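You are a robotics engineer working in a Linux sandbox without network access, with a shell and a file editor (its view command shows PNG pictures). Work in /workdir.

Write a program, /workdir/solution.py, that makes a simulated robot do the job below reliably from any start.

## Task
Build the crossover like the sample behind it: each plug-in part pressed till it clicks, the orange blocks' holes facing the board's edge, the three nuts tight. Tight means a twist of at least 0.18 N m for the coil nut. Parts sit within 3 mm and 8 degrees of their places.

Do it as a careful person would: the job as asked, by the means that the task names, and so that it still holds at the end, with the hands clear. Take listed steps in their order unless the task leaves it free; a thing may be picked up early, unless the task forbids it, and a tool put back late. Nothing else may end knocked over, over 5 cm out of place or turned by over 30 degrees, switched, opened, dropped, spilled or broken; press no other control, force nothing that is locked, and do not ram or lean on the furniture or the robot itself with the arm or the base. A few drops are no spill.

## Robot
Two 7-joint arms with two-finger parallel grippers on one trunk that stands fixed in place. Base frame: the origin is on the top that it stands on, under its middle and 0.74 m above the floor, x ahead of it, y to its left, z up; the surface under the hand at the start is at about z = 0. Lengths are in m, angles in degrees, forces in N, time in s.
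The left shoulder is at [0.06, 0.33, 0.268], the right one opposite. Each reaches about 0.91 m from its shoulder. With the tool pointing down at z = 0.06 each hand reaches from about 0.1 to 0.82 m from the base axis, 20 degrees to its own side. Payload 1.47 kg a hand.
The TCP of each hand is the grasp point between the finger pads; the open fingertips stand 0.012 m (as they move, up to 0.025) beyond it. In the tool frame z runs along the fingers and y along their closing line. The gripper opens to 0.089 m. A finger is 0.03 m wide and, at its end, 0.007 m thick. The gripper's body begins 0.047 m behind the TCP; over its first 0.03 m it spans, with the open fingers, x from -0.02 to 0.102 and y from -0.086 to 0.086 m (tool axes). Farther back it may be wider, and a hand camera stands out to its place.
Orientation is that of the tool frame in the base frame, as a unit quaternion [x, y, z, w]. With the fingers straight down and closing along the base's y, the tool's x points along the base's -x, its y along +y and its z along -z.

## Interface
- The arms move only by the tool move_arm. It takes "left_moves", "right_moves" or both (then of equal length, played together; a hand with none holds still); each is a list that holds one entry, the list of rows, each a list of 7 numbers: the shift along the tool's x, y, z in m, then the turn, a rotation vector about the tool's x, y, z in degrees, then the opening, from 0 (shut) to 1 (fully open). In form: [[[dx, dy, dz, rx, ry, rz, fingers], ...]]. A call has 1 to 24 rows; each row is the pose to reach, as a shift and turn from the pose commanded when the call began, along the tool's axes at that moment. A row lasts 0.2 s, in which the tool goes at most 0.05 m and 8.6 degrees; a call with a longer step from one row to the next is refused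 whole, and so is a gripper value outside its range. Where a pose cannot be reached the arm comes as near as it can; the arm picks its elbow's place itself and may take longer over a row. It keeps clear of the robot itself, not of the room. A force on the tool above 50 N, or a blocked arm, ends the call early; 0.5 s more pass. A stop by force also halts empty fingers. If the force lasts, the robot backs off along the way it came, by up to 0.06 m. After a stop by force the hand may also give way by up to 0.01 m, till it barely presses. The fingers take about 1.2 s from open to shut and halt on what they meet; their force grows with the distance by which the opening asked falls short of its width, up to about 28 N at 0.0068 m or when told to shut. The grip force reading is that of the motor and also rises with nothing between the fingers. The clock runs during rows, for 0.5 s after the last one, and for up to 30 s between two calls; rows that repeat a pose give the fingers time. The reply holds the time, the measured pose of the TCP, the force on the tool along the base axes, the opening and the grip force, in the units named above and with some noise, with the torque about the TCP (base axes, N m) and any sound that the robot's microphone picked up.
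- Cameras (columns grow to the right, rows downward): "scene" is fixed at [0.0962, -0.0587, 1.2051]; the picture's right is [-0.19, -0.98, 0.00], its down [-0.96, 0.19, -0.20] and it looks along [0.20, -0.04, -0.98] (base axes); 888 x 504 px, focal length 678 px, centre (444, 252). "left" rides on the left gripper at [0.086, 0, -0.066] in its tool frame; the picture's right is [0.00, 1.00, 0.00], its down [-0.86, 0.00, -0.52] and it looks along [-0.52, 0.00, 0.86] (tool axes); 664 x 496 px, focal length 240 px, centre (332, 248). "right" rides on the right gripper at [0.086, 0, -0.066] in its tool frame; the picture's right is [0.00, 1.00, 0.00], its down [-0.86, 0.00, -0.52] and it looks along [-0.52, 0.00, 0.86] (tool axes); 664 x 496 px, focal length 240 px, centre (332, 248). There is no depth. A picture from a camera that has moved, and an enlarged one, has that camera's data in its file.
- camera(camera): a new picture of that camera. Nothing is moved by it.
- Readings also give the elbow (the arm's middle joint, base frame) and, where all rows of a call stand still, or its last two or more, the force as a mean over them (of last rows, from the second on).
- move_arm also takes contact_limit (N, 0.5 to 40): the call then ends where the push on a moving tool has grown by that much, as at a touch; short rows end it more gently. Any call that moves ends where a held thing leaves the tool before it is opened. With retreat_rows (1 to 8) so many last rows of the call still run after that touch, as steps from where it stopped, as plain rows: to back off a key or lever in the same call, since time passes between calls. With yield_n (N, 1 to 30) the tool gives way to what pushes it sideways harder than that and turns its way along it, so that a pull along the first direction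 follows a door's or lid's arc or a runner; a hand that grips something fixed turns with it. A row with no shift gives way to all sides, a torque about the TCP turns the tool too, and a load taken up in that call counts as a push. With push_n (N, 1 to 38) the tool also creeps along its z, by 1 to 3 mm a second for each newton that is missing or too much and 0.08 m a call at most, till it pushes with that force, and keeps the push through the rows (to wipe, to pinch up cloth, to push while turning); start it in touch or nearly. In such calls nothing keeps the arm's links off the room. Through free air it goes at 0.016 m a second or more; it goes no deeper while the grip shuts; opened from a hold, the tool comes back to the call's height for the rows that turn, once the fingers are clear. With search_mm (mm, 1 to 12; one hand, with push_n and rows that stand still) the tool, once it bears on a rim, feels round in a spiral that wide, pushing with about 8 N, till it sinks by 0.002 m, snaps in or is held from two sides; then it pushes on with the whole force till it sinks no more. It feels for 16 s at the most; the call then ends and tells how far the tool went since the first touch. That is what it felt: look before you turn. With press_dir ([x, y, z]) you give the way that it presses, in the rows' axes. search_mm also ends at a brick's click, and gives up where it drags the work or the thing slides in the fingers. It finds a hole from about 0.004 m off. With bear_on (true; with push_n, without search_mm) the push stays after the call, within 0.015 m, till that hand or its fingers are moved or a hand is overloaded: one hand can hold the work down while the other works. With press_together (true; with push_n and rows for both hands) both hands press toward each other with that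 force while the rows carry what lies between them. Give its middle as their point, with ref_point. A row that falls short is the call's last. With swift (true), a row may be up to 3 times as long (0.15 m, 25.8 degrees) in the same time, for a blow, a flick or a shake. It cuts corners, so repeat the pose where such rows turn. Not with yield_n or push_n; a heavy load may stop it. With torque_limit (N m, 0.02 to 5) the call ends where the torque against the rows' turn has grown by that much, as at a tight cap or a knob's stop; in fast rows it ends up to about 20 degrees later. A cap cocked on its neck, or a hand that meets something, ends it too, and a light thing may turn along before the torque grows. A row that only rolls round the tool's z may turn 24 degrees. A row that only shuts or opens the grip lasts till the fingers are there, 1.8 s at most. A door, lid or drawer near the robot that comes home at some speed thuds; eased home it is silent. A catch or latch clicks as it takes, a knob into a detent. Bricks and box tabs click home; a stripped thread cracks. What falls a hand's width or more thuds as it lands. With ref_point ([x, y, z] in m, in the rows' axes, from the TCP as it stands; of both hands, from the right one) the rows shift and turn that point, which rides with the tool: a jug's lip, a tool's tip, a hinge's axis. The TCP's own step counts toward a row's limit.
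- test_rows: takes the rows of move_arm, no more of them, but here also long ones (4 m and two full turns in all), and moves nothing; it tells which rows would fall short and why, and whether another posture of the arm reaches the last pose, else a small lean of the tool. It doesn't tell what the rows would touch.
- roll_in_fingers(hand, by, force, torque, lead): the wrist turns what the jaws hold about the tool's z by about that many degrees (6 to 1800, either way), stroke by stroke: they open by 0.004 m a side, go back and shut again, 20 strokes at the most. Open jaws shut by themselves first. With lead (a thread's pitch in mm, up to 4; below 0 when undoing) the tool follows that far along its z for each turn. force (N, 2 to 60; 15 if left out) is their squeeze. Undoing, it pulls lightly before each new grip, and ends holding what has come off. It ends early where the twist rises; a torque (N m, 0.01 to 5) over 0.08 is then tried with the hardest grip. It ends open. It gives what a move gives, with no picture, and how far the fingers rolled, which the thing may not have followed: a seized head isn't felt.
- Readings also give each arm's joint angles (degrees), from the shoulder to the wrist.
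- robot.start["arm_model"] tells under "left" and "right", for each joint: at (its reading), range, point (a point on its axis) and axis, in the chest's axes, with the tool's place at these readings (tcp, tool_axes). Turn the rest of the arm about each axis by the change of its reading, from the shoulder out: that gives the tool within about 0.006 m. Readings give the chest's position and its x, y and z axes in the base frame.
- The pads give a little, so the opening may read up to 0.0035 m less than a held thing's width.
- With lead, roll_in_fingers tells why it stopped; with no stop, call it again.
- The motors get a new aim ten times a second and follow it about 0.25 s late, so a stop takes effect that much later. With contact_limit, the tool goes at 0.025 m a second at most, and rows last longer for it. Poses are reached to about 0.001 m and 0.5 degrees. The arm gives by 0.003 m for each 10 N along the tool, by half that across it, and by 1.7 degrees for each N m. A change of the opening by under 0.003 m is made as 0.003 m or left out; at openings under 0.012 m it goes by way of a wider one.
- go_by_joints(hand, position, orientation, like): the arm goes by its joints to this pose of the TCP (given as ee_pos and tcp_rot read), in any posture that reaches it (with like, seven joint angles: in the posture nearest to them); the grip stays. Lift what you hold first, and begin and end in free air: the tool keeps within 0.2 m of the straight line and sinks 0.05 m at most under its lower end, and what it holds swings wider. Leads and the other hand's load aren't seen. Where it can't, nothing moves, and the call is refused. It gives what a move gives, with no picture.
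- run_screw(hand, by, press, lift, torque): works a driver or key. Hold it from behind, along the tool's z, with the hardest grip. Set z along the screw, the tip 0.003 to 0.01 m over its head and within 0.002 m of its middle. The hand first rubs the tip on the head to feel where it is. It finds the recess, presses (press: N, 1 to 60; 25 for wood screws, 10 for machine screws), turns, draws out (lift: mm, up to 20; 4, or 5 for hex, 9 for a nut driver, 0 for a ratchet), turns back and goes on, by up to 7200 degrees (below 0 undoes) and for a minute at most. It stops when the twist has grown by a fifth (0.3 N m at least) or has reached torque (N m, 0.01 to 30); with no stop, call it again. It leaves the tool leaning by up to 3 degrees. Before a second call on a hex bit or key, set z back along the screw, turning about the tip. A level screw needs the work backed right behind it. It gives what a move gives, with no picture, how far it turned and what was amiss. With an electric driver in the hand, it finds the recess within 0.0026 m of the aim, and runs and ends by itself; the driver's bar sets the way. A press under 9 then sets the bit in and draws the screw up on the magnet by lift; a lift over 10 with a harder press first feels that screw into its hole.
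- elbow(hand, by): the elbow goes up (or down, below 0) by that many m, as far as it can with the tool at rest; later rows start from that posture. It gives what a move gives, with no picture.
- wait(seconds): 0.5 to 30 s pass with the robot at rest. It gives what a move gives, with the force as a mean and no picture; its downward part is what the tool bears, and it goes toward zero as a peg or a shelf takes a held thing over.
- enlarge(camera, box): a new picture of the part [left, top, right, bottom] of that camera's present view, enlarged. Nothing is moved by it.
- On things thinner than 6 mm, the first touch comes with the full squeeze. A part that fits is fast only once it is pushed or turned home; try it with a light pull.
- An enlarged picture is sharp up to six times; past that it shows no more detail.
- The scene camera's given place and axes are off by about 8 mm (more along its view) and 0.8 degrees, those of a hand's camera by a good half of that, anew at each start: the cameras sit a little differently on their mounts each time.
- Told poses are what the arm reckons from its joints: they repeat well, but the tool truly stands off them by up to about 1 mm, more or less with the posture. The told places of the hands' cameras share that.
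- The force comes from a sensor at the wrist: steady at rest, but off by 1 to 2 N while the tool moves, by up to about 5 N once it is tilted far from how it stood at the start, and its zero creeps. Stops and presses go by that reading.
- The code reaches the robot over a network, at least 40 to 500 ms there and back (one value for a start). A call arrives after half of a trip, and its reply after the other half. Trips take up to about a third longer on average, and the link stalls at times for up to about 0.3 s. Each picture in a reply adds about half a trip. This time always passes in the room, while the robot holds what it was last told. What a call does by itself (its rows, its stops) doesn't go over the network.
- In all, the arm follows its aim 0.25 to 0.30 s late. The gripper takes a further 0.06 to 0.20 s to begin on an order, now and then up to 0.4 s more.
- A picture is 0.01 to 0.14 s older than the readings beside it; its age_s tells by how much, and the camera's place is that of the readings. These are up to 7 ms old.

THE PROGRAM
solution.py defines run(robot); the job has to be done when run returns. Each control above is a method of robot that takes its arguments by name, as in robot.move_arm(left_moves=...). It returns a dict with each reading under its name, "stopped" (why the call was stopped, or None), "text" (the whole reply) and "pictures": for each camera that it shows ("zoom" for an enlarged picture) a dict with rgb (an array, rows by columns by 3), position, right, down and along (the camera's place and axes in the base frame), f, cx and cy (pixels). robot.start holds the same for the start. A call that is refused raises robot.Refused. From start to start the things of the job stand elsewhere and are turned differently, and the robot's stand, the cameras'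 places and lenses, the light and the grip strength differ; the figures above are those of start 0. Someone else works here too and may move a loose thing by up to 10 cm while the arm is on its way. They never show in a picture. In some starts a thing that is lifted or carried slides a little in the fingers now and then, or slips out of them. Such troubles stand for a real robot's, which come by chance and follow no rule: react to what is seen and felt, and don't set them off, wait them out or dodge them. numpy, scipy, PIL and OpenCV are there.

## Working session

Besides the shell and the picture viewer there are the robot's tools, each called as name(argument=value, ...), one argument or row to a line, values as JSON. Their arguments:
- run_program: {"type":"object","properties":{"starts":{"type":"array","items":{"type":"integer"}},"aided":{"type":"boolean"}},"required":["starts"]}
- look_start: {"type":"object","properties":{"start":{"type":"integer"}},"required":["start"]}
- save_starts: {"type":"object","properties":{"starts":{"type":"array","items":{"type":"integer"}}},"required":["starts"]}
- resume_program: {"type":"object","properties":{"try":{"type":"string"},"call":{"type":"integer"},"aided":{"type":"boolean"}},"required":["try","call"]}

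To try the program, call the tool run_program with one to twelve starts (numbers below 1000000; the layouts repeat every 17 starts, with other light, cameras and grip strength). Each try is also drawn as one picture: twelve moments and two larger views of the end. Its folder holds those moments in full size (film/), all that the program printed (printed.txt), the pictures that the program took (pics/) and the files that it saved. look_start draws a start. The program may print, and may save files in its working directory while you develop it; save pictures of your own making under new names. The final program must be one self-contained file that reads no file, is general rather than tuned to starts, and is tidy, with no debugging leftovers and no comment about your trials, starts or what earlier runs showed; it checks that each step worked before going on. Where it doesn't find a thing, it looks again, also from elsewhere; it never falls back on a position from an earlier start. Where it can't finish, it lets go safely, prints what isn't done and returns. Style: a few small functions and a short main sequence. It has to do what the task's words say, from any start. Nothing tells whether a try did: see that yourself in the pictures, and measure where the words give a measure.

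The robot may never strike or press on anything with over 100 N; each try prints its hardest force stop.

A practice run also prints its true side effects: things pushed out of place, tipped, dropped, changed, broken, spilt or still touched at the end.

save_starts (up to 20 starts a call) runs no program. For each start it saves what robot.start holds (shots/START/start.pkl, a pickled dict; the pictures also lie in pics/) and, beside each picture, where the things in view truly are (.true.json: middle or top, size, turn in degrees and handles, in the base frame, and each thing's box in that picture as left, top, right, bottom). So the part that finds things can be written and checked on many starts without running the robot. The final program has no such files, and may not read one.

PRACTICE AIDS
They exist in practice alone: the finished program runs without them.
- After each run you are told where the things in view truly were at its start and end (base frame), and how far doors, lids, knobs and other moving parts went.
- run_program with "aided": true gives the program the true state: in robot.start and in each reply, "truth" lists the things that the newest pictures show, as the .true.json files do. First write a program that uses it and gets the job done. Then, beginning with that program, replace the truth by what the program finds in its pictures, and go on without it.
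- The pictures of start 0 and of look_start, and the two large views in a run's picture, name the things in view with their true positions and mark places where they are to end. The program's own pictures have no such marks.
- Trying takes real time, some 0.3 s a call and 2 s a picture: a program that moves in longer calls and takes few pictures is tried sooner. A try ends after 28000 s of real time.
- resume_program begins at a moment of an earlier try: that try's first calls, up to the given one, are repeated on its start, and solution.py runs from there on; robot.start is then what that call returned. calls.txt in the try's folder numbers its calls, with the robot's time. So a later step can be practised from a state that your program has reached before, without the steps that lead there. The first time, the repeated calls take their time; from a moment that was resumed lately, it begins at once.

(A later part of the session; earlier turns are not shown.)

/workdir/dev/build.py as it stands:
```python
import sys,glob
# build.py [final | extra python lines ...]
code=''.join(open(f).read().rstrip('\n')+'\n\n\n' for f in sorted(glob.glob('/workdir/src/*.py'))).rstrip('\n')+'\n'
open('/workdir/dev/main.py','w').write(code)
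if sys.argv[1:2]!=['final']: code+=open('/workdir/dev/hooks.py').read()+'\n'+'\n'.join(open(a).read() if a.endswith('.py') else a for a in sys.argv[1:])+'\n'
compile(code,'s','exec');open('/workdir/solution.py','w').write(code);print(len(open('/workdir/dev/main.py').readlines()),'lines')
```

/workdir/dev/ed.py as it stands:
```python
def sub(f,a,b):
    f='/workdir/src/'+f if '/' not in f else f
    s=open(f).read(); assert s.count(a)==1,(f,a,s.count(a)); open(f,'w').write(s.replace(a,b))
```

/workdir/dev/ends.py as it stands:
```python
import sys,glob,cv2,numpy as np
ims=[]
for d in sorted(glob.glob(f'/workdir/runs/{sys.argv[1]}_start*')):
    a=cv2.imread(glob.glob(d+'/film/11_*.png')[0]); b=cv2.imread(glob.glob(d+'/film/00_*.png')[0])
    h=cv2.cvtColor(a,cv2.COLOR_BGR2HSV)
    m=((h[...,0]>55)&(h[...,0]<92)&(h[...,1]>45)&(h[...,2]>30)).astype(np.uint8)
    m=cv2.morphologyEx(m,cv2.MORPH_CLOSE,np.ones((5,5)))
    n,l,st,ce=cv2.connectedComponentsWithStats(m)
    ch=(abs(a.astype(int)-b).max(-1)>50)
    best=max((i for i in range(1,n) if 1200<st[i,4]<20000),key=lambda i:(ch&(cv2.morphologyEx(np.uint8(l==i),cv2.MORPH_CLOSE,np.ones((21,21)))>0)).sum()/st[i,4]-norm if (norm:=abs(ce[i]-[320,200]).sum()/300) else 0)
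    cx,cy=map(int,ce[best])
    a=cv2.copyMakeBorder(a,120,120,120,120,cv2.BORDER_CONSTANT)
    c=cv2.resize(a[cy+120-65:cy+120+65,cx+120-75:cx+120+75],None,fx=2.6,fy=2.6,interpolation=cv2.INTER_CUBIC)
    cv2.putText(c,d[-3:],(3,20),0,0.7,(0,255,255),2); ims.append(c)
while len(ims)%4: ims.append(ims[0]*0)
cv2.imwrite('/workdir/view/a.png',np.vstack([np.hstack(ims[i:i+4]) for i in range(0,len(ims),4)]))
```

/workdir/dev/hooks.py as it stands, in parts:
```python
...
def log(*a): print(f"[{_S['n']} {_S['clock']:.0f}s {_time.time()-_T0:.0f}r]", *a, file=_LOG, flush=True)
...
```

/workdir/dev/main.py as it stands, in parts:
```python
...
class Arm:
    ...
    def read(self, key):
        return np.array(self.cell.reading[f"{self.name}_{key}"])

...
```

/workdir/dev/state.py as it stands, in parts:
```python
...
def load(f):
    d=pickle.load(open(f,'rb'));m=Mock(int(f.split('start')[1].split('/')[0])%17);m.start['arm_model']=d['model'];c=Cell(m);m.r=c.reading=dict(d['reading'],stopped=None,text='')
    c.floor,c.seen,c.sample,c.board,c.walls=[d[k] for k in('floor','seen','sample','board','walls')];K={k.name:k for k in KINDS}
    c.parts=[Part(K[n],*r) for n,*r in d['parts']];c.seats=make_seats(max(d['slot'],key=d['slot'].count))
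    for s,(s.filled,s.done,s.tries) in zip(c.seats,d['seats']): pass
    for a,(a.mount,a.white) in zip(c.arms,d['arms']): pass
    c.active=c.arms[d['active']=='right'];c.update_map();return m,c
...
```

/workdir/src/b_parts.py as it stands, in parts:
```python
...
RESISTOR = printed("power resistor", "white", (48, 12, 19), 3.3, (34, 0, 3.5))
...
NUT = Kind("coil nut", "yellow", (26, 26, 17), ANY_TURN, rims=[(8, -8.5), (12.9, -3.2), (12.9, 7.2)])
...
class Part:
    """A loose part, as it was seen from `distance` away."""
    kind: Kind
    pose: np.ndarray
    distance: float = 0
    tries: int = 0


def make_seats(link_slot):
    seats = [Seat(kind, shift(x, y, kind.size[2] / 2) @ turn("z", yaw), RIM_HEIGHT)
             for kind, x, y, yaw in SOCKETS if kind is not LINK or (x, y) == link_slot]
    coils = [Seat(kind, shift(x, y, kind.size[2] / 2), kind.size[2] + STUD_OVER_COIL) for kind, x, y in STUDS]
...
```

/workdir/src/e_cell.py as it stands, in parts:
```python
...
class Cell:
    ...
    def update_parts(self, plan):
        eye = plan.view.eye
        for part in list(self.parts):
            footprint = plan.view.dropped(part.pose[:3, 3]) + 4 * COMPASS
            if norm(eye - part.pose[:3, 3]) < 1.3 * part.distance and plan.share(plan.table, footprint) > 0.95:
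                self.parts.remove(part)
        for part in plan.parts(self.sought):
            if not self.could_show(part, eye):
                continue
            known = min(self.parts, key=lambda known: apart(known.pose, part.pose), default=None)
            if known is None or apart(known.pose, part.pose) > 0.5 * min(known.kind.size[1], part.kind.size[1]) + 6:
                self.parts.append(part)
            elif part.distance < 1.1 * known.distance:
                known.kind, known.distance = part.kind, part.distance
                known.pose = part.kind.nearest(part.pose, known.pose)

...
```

View /workdir/view/a.png

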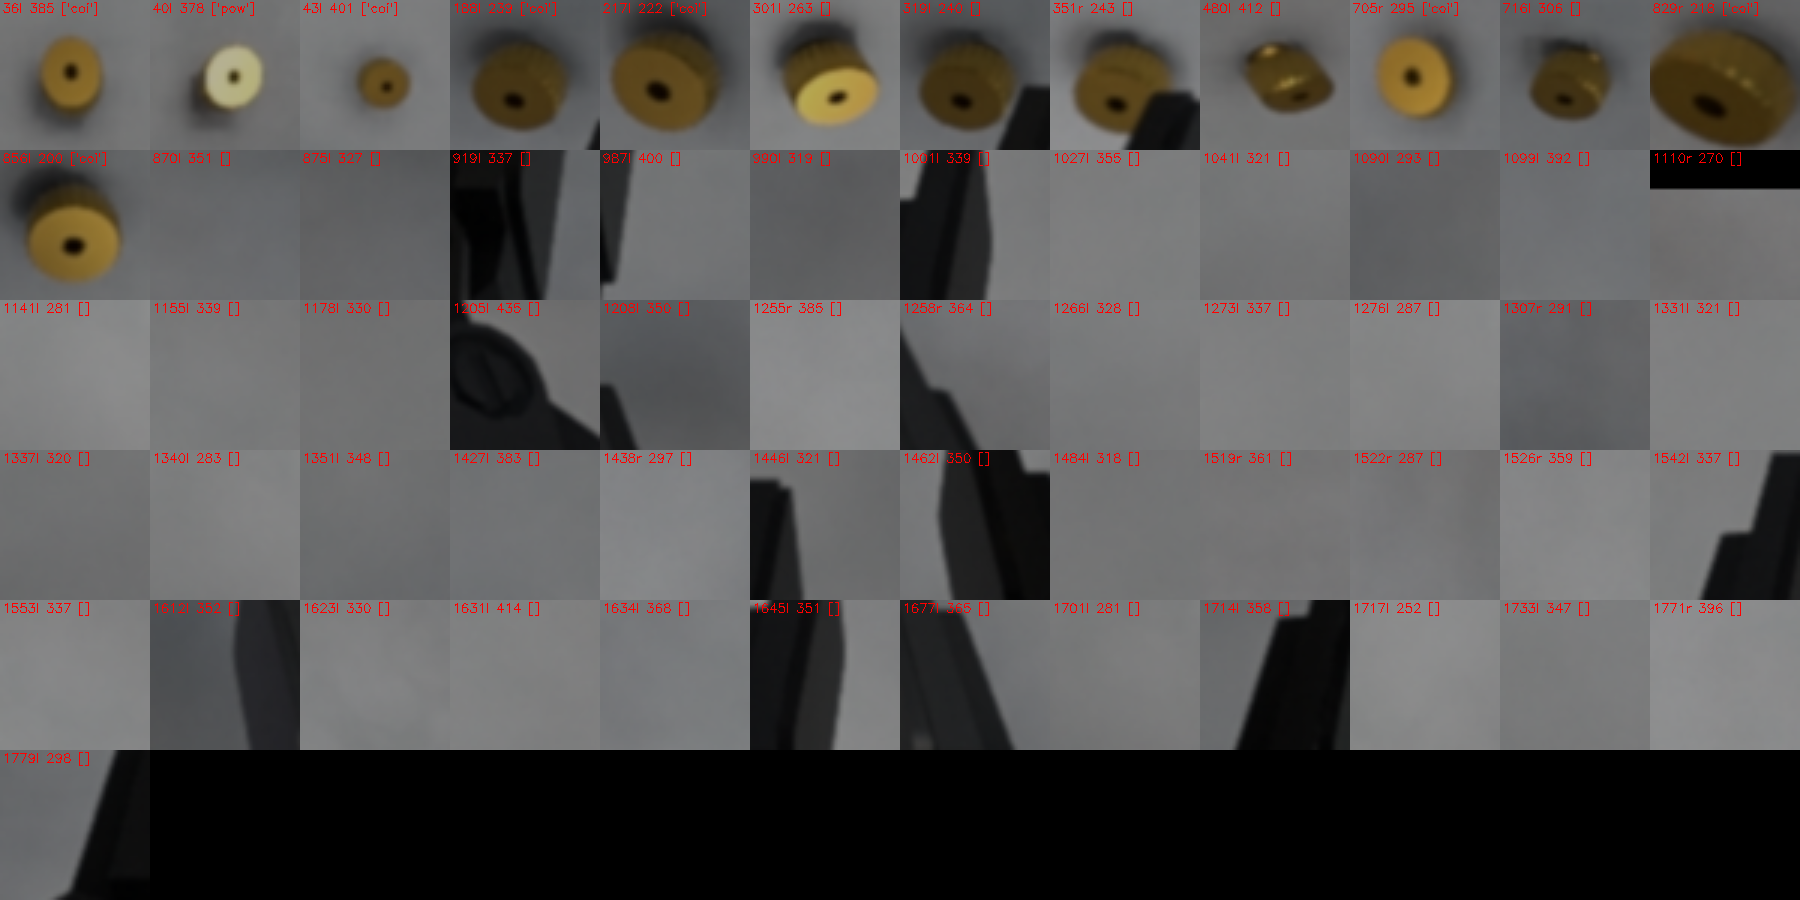

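```bash
cd /workdir; grep -A3 "== fill coil nut" runs/052_start513/log.txt | grep -E "inspected" | cut -c1-200; cat > /tmp/t.py <<'E'
import sys;sys.path.insert(0,'/workdir/dev')
from rerun import *
run='/workdir/runs/052_start513';old=None
for f in sorted(glob.glob(run+'/s[01]*.pkl')):
    d=pickle.load(open(f,'rb'));now=[(n[:5],p[:3,3].round(),round(x)) for n,p,x,t in d['parts'] if norm(p[:2,3]-[460,220])<80]
    if str(now)!=old: print(f[-8:-4],now)
    old=str(now)
E
python /tmp/t.py
```

```text
[798 1198s 1168r] inspected [359.6 359.2   8.5] x119.6 top[0. 0. 1.] flips 0 [('coil nut', array([ 0.4, -1.2,  0.5]), -122.0, 0)]
[858 1401s 1450r] inspected [444.5 187.    8.5] x-13.1 top[0. 0. 1.] flips 0 [('coil nut', array([-0.5, -1. ,  0.5]), -53.0, 0)]
[1704 2897s 2736r] inspected [488.6 270.    8.5] x148.9 top[0. 0. 1.] flips 0 [('coil nut', array([-0.6, -1. ,  0.5]), -128.0, 0)]
0064 [('coil ', array([490., 273.,   8.]), 432), ('coil ', array([450., 197.,   8.]), 366)]
0182 [('coil ', array([489., 271.,   8.]), 180), ('power', array([447., 193.,  24.]), 163)]
0197 [('coil ', array([489., 270.,   8.]), 187), ('power', array([447., 193.,  24.]), 163)]
0257 [('coil ', array([489., 270.,   8.]), 187), ('coil ', array([444., 186.,   8.]), 209)]
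0307 [('coil ', array([489., 271.,   8.]), 170), ('coil ', array([444., 186.,   8.]), 209)]
0336 [('coil ', array([488., 271.,   8.]), 170), ('coil ', array([444., 186.,   8.]), 177)]
0686 [('coil ', array([488., 271.,   8.]), 170), ('coil ', array([444., 188.,   8.]), 193)]
0765 [('power', array([496., 274.,  24.]), 165), ('coil ', array([444., 188.,   8.]), 193)]
0913 [('power', array([496., 274.,  24.]), 165)]
1698 [('power', array([496., 274.,  24.]), 165), ('coil ', array([486., 271.,   8.]), 405)]
```

```bash
cd /workdir/dev; python - <<'E'
from ed import sub
sub('e_cell.py','elif part.distance < 1.1 * known.distance:','elif part.kind is self.sought or part.outdoes(known):')
sub('b_parts.py','''    distance: float = 0
    tries: int = 0
''','''    distance: float = 0
    tries: int = 0

    def outdoes(self, known):
        """Whether this sighting is better than an earlier one; the glint on a nut can pass for a resistor."""
        return self.distance < 1.1 * known.distance and not (self.kind is RESISTOR and known.kind is NUT)
''')
E
cd ..; python dev/build.py; cat dev/sum.py; python dev/sum.py 052 | cut -c1-330 | head -70
```

```text
1658 lines
import sys,re,glob
for f in sorted(glob.glob(f'/workdir/runs/{sys.argv[1]}*/log.txt')):
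    L=open(f).read().split('\n');cnt=lambda k:sum(k in l for l in L)
    print('#',f[14:-8],'plans',cnt(' plan '),'fitted',cnt('FITTED'),'search',cnt('SEARCH'),'refused',cnt('REFUSED'),'real',re.findall(r'(\d+)r\]',''.join(L))[-1]);name='';last=None;rep=0
    for l in L:
        o=None
        if '== fill' in l: name=l.split('fill ')[1].split(' [')[0][:10]
        elif 'TROUBLE' in l: o=f"{name}: {l.split('TROUBLE')[1].strip()[:60]}"
        elif 'SLIP' in l: o=name+' '+re.sub(r'array|\s+','',l.split('SLIP')[1])[:50]
        elif 'END' in l or 'DEVIATES' in l or 'thud' in l or 'crack' in l or ('FITTED' in l and 'False' in l) or 'above 50' in l or 'Error' in l or 'out of reach' in l or 'blocked' in l: o=name+' '+l.split('] ',1)[-1][:210]
        if o and o==last: rep+=1;continue
        if o:
            if rep: print('      x',rep);rep=0
            print('  ',l.split()[0],o);last=o
# 052_start505 plans 45 fitted 16 search 6 refused 0 real 2648
   [54     . go_by_joints right  [269.8  13.9 143.9] F [0.3, 0.2, 0.2] w88.7 j7 137 ['DEVIATES [ 80.  -1. -18. 132.  -9.  56. 138.] [-30.  -0.  30.   0.   1.  -0.  -1.]']
   [158 power resi: the power resistor slipped out
   [159 power resi move_arm[(([431.,-78.,95.]),22.700000000000003)]st
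   [396 red film c: found no way to bring the red film capacitor to its place
   [480 level link: the level link slipped out
   [481 level link move_arm[(([384.,-222.,96.]),0.0)]stoppedinrow3(ri
   [614 level link: the level link does not click
   [691 level link: the level link slipped out
   [692 level link move_arm[(([352.,-235.,95.]),0.0)]stoppedinrow3(ri
   [754 medium coi: the medium coil slipped out
   [755 medium coi move_arm[(([613.,230.,96.]),21.5)]stoppedinrow3(le
   [846 medium coi: the medium coil slipped out
   [847 medium coi go_by_joints[(([582.,254.,152.]),14.0)]stopped(lef
   [925 level link: the level link does not click
   [942 red film c: found no way to bring the red film capacitor to its place
   [1067 coil nut    . go_by_joints left  [470.1 243.7 113.9] F [0.2, 0.4, 0.1] w34.0 j7 87 ['DEVIATES [  1.   0.  11. 137.  -0.  42.  87.] [ 53.   0. -53.  -0.   0.  -0.  -0.]']
   [1079 coil nut: the coil nut slipped out
   [1080 coil nut move_arm[(([465.,225.,95.]),0.0)]stoppedinrow3(lef
   [1099 coil nut    . go_by_joints left  [452.3 242.8  92.5] F [0.5, 0.5, 0.2] w30.0 j7 -137 ['DEVIATES [  94.    1.  -82.  142.    2.   38. -138.] [-35.  -1.  34.  -0.  -2.   0.   1.]']
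   [1103 coil nut: the coil nut slipped out
   [1104 coil nut move_arm[(([452.,243.,96.]),0.0)]stoppedinrow3(lef
   [1349 coil nut END []
# 052_start508 plans 34 fitted 16 search 4 refused 0 real 1905
   [112 terminal b: the fingers did not get the terminal block
   [173 round capa    . go_by_joints right  [ 400.4 -120.1   92.8] F [0.0, -0.1, -0.3] w42.0 j7 -78 ['DEVIATES [ -3.  -0.  35. 142.   0.  38. -78.] [-33.  -0.  33.  -0.   1.  -0.  -0.]']
   [712 small coil: found no way to bring the small coil to its place
      x 1
   [943 coil nut    . go_by_joints left  [316.9  -2.1 126. ] F [-0.1, 0.9, -0.7] w26.0 j7 45 ['DEVIATES [ 46.  -1.   6. 136.   0.  45.  45.] [-29.  -0.  29.   0.   0.  -0.  -0.]']
   [986 coil nut END []
# 052_start513 plans 30 fitted 16 search 6 refused 1 real 2985
   [44     . go_by_joints right  [270.8  14.7 144.4] F [0.1, -0.2, 0.1] w88.8 j7 137 ['DEVIATES [ 82.  -1. -20. 132.  -9.  56. 138.] [-33.   0.  33.  -0.   1.   0.  -1.]']
   [197 round capa: the fingers did not get the round capacitor
   [257 power resi: the power resistor is no longer there
   [688 medium coi: found no free way for the arm
   [1001 coil nut: found no coil nut
      x 1
   [1153 coil nut: found no coil nut where one seemed to be
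   [1212 coil nut: found no coil nut
      x 5
   [1758 coil nut END []
# 052_start516 plans 30 fitted 16 search 3 refused 0 real 1981
   [960 coil nut END []
# 052_start517 plans 38 fitted 16 search 7 refused 0 real 2338
   [146 power resi: found no way to bring the power resistor to its place
   [305 terminal b: found no way to bring the terminal block to its place
   [497 level link: the level link does not click
      x 1
   [691 small coil: the fingers did not get the small coil
   [1062 coil nut END []
# 052_start518 plans 34 fitted 16 search 6 refused 1 real 2073
   [13     . go_by_joints left  [288.9 -53.4 144.2] F [-0.6, 0.0, -0.4] w88.7 j7 72 ['DEVIATES [ 84.  -1. -22. 134. -13.  43.  72.] [-34.  -0.  34.   0.   1.  -0.  -0.]']
   [122 yellow fil    . go_by_joints right  [ 440.1 -180.5   97.5] F [-0.4, 0.4, 0.2] w54.0 j7 -89 ['DEVIATES [ 79.   1. -57. 140.   1.  39. -90.] [-54.  -1.  54.   0.  -2.  -0.   1.]']
   [442 round capa    . go_by_joints right  [ 459.8 -240.4   98.8] F [-0.5, -0.1, 0.7] w41.6 j7 80 ['DEVIATES [-37.   1.  50. 140.  -1.  40.  81.] [ 34.  -0. -34.  -0.   1.   0.  -1.]']
   [560 level link: the level link does not click
   [691 round capa    . go_by_joints right  [274.6  17.4 108.3] F [0.0, -0.5, 0.3] w24.8 j7 -29 ['DEVIATES [  0.  -2.  58. 140.   2.  41. -30.] [ 28.   1. -28.   0.  -1.  -0.   1.]']
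   [961 coil nut    . go_by_joints left  [457.  272.1  95.1] F [-0.3, 0.9, 0.2] w41.9 j7 136 ['DEVIATES [-36.  -1.  45. 142.   1.  38. 135.] [ 30.   0. -30.  -0.  -1.   1.   1.]']
   [1015 coil nut END []
# 052_start519 plans 39 fitted 16 search 7 refused 0 real 2379
   [720 level link: the level link does not click
      x 1
   [1114 coil nut END []
# 052_start520 plans 37 fitted 16 search 6 refused 0 real 2078
   [129 power resi: found no way to bring the power resistor to its place
   [394 round capa: found no way to bring the round capacitor to its place
   [507 level link: the level link does not click
      x 1
   [824 round capa: found no way to bring the round capacitor to its place
   [1086 coil nut END []
# 052_start521 plans 30 fitted 16 search 9 refused 3 real 2069
```

```bash
cd /workdir; python dev/sum.py 052 | grep -v DEVIATES | cut -c1-200 | tail -28; cat > /tmp/t.py <<'E'
import glob,re,numpy as np,sys
out=[]
for f in sorted(glob.glob(f'/workdir/runs/{sys.argv[1]}*/log.txt')):
    kind=None;search=[]
    for l in open(f).read().split('\n'):
        if '== fill' in l: kind=l.split('== fill ')[1].split(' [')[0];search=[]
        if 'SEARCH' in l: search.append(re.findall(r'touch: (\[.*?\])',l)+['held' if 'two sides' in l else 'drag' if 'drag' in l else ''])
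        if 'entered' in l and kind=='coil nut': out.append((float(re.findall(r'-?\d+\.?\d*',l.split('entered')[1])[-1]),search))
print(sorted(z for z,s in out if not s));print(*[(z,s) for z,s in out if s],sep='\n')
E
python /tmp/t.py 052; python dev/ends.py 052
```

```text
   [423 red film c: found no way to bring the red film capacitor to its place
      x 1
   [1010 coil nut END []
# 052_start523 plans 36 fitted 16 search 9 refused 4 real 2230
   [128 round capa: the round capacitor slipped out
   [129 round capa go_by_joints[(([418.,-145.,115.]),15.1000000000000
   [153 level link: the level link slipped out
   [154 level link go_by_joints[(([440.,-361.,95.]),0.0)]stopped(righ
   [363 power resi: found no power resistor where one seemed to be
   [551 level link: the level link does not click
      x 1
   [1114 coil nut END []
# 052_start524 plans 49 fitted 16 search 8 refused 0 real 2583
   [99 power resi: the power resistor is no longer there
   [435 terminal b: the terminal block slipped out
   [436 terminal b move_arm[(([240.,-343.,95.]),0.0)]stoppedinrow3(le
   [468 red film c: the red film capacitor has moved
   [546 level link: found no way to bring the level link to its place
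   [551 power resi: found no way to bring the power resistor to its place
   [766 large coil: the large coil slipped out
   [767 large coil move_arm[(([394.,364.,95.]),44.1)]stoppedinrow3(le
   [818 power resi: found no way to bring the power resistor to its place
   [833 level link: found no way to bring the level link to its place
   [903 level link: the level link does not click
   [929 power resi: found no way to bring the power resistor to its place
   [1012 level link: the level link does not go into its place
   [1121 level link: the level link does not click
   [1370 coil nut END []
[4.9, 5.3, 5.3, 5.5, 5.6, 5.6, 5.6, 5.7, 5.7, 5.7, 5.7, 5.7, 5.8, 5.9, 5.9, 6.0, 6.2, 6.2, 6.3, 6.3, 6.4, 6.4]
(5.5, [['[-0.0001, -0.0002, -0.0002]', 'held']])
(5.2, [['[-0.0022, 0.0022, -0.004]', 'held']])
(5.0, [['[-0.0015, 0.0024, -0.004]', 'held']])
(6.2, [['[-0.0013, 0.0005, 0.0]', 'held']])
(4.3, [['[0.0003, 0.0008, -0.0024]', '']])
(3.1, [['[0.0006, -0.0013, -0.0009]', 'held']])
(6.2, [['[-0.0003, 0.0003, -0.0008]', 'held']])
(5.0, [['[0.0003, 0.0011, -0.004]', 'held']])
(5.1, [['[-0.0003, 0.0002, -0.0032]', 'held']])
(5.6, [['[-0.0021, -0.001, -0.0041]', 'held']])
(5.1, [['[-0.0005, 0.0009, -0.0039]', 'held']])
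(5.4, [['[-0.0001, 0.0001, -0.0019]', '']])
(3.9, [['[0.0001, 0.0004, -0.0026]', '']])
(6.4, [['[-0.0004, -0.0002, -0.0002]', 'held']])
```

View /workdir/view/a.png

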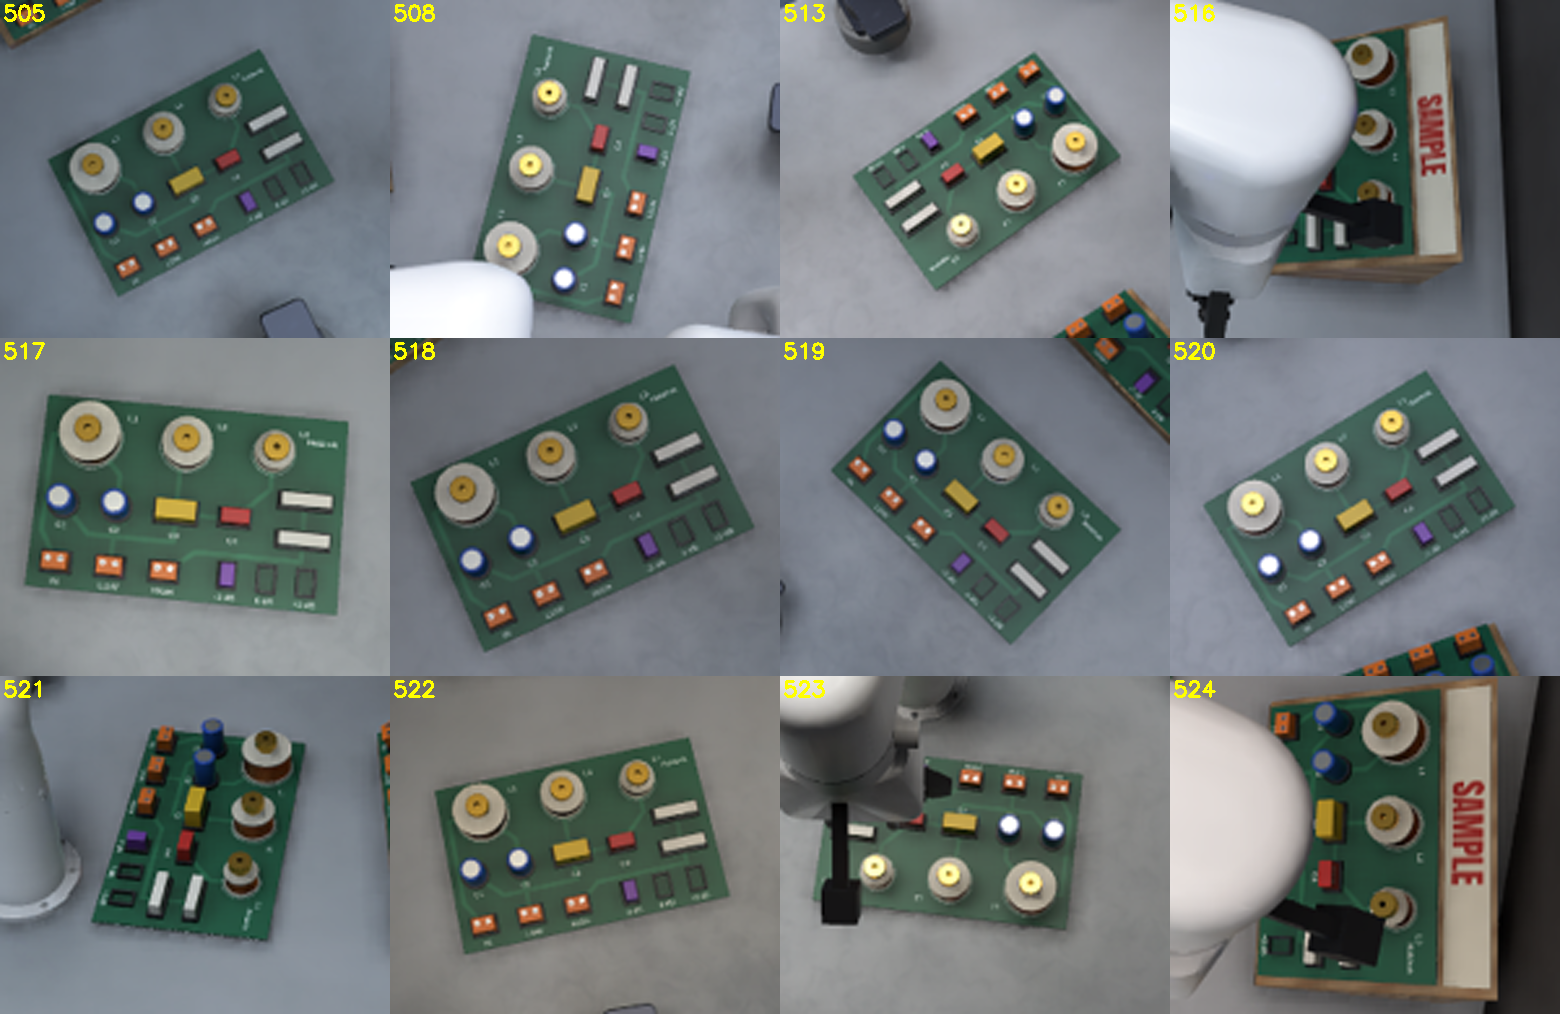

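```bash
cd /workdir; ls; ls src dev bak | head -120
```

```text
bak
dev
pics
runs
shots
solution.py
src
start0
view
bak:
final038.py
final046.py
src024
src027
src031
src033
src036
src037
src038
src039
src046
src052

dev:
__pycache__
boardfit.py
build.py
camstats.py
collect.py
data.py
ed.py
ends.py
exp1.py
exp2.py
exp_base.py
exp_drag.py
exp_gbj.py
exp_mix.py
exp_push.py
exp_resume.py
exp_wall.py
exp_wrist.py
fits.pkl
fix008.pkl
hooks.py
ins.py
k0.py
kin.py
lib0.py
main.py
mock.py
nonuts.py
phantoms.py
plantest.py
press.py
replay.py
rerun.py
s2.py
sheet.py
spheres.py
state.py
sum.py
summ.py
t1.py
t10.py
t11.py
t12.py
t13.py
t14.py
t15.py
t16.py
t17.py
t18.py
t19.py
t2.py
t20.py
t21.py
t22.py
t23.py
t24.py
t25.py
t26.py
t27.py
t28.py
t29.py
t3.py
t30.py
t31.py
t32.py
t33.py
t34.py
t35.py
t36.py
t37.py
t38.py
t39.py
t39f.py
t4.py
t40.py
t41.py
t42.py
t43.py
t44.py
t45.py
t5.py
t6.py
t7.py
t8.py
t9.py
tall_test.py
tile.py
vis0.py
whites.py
wrist_view.py

src:
a_geometry.py
b_parts.py
c_arm.py
d_vision.py
e_cell.py
f_plan.py
g_job.py
```

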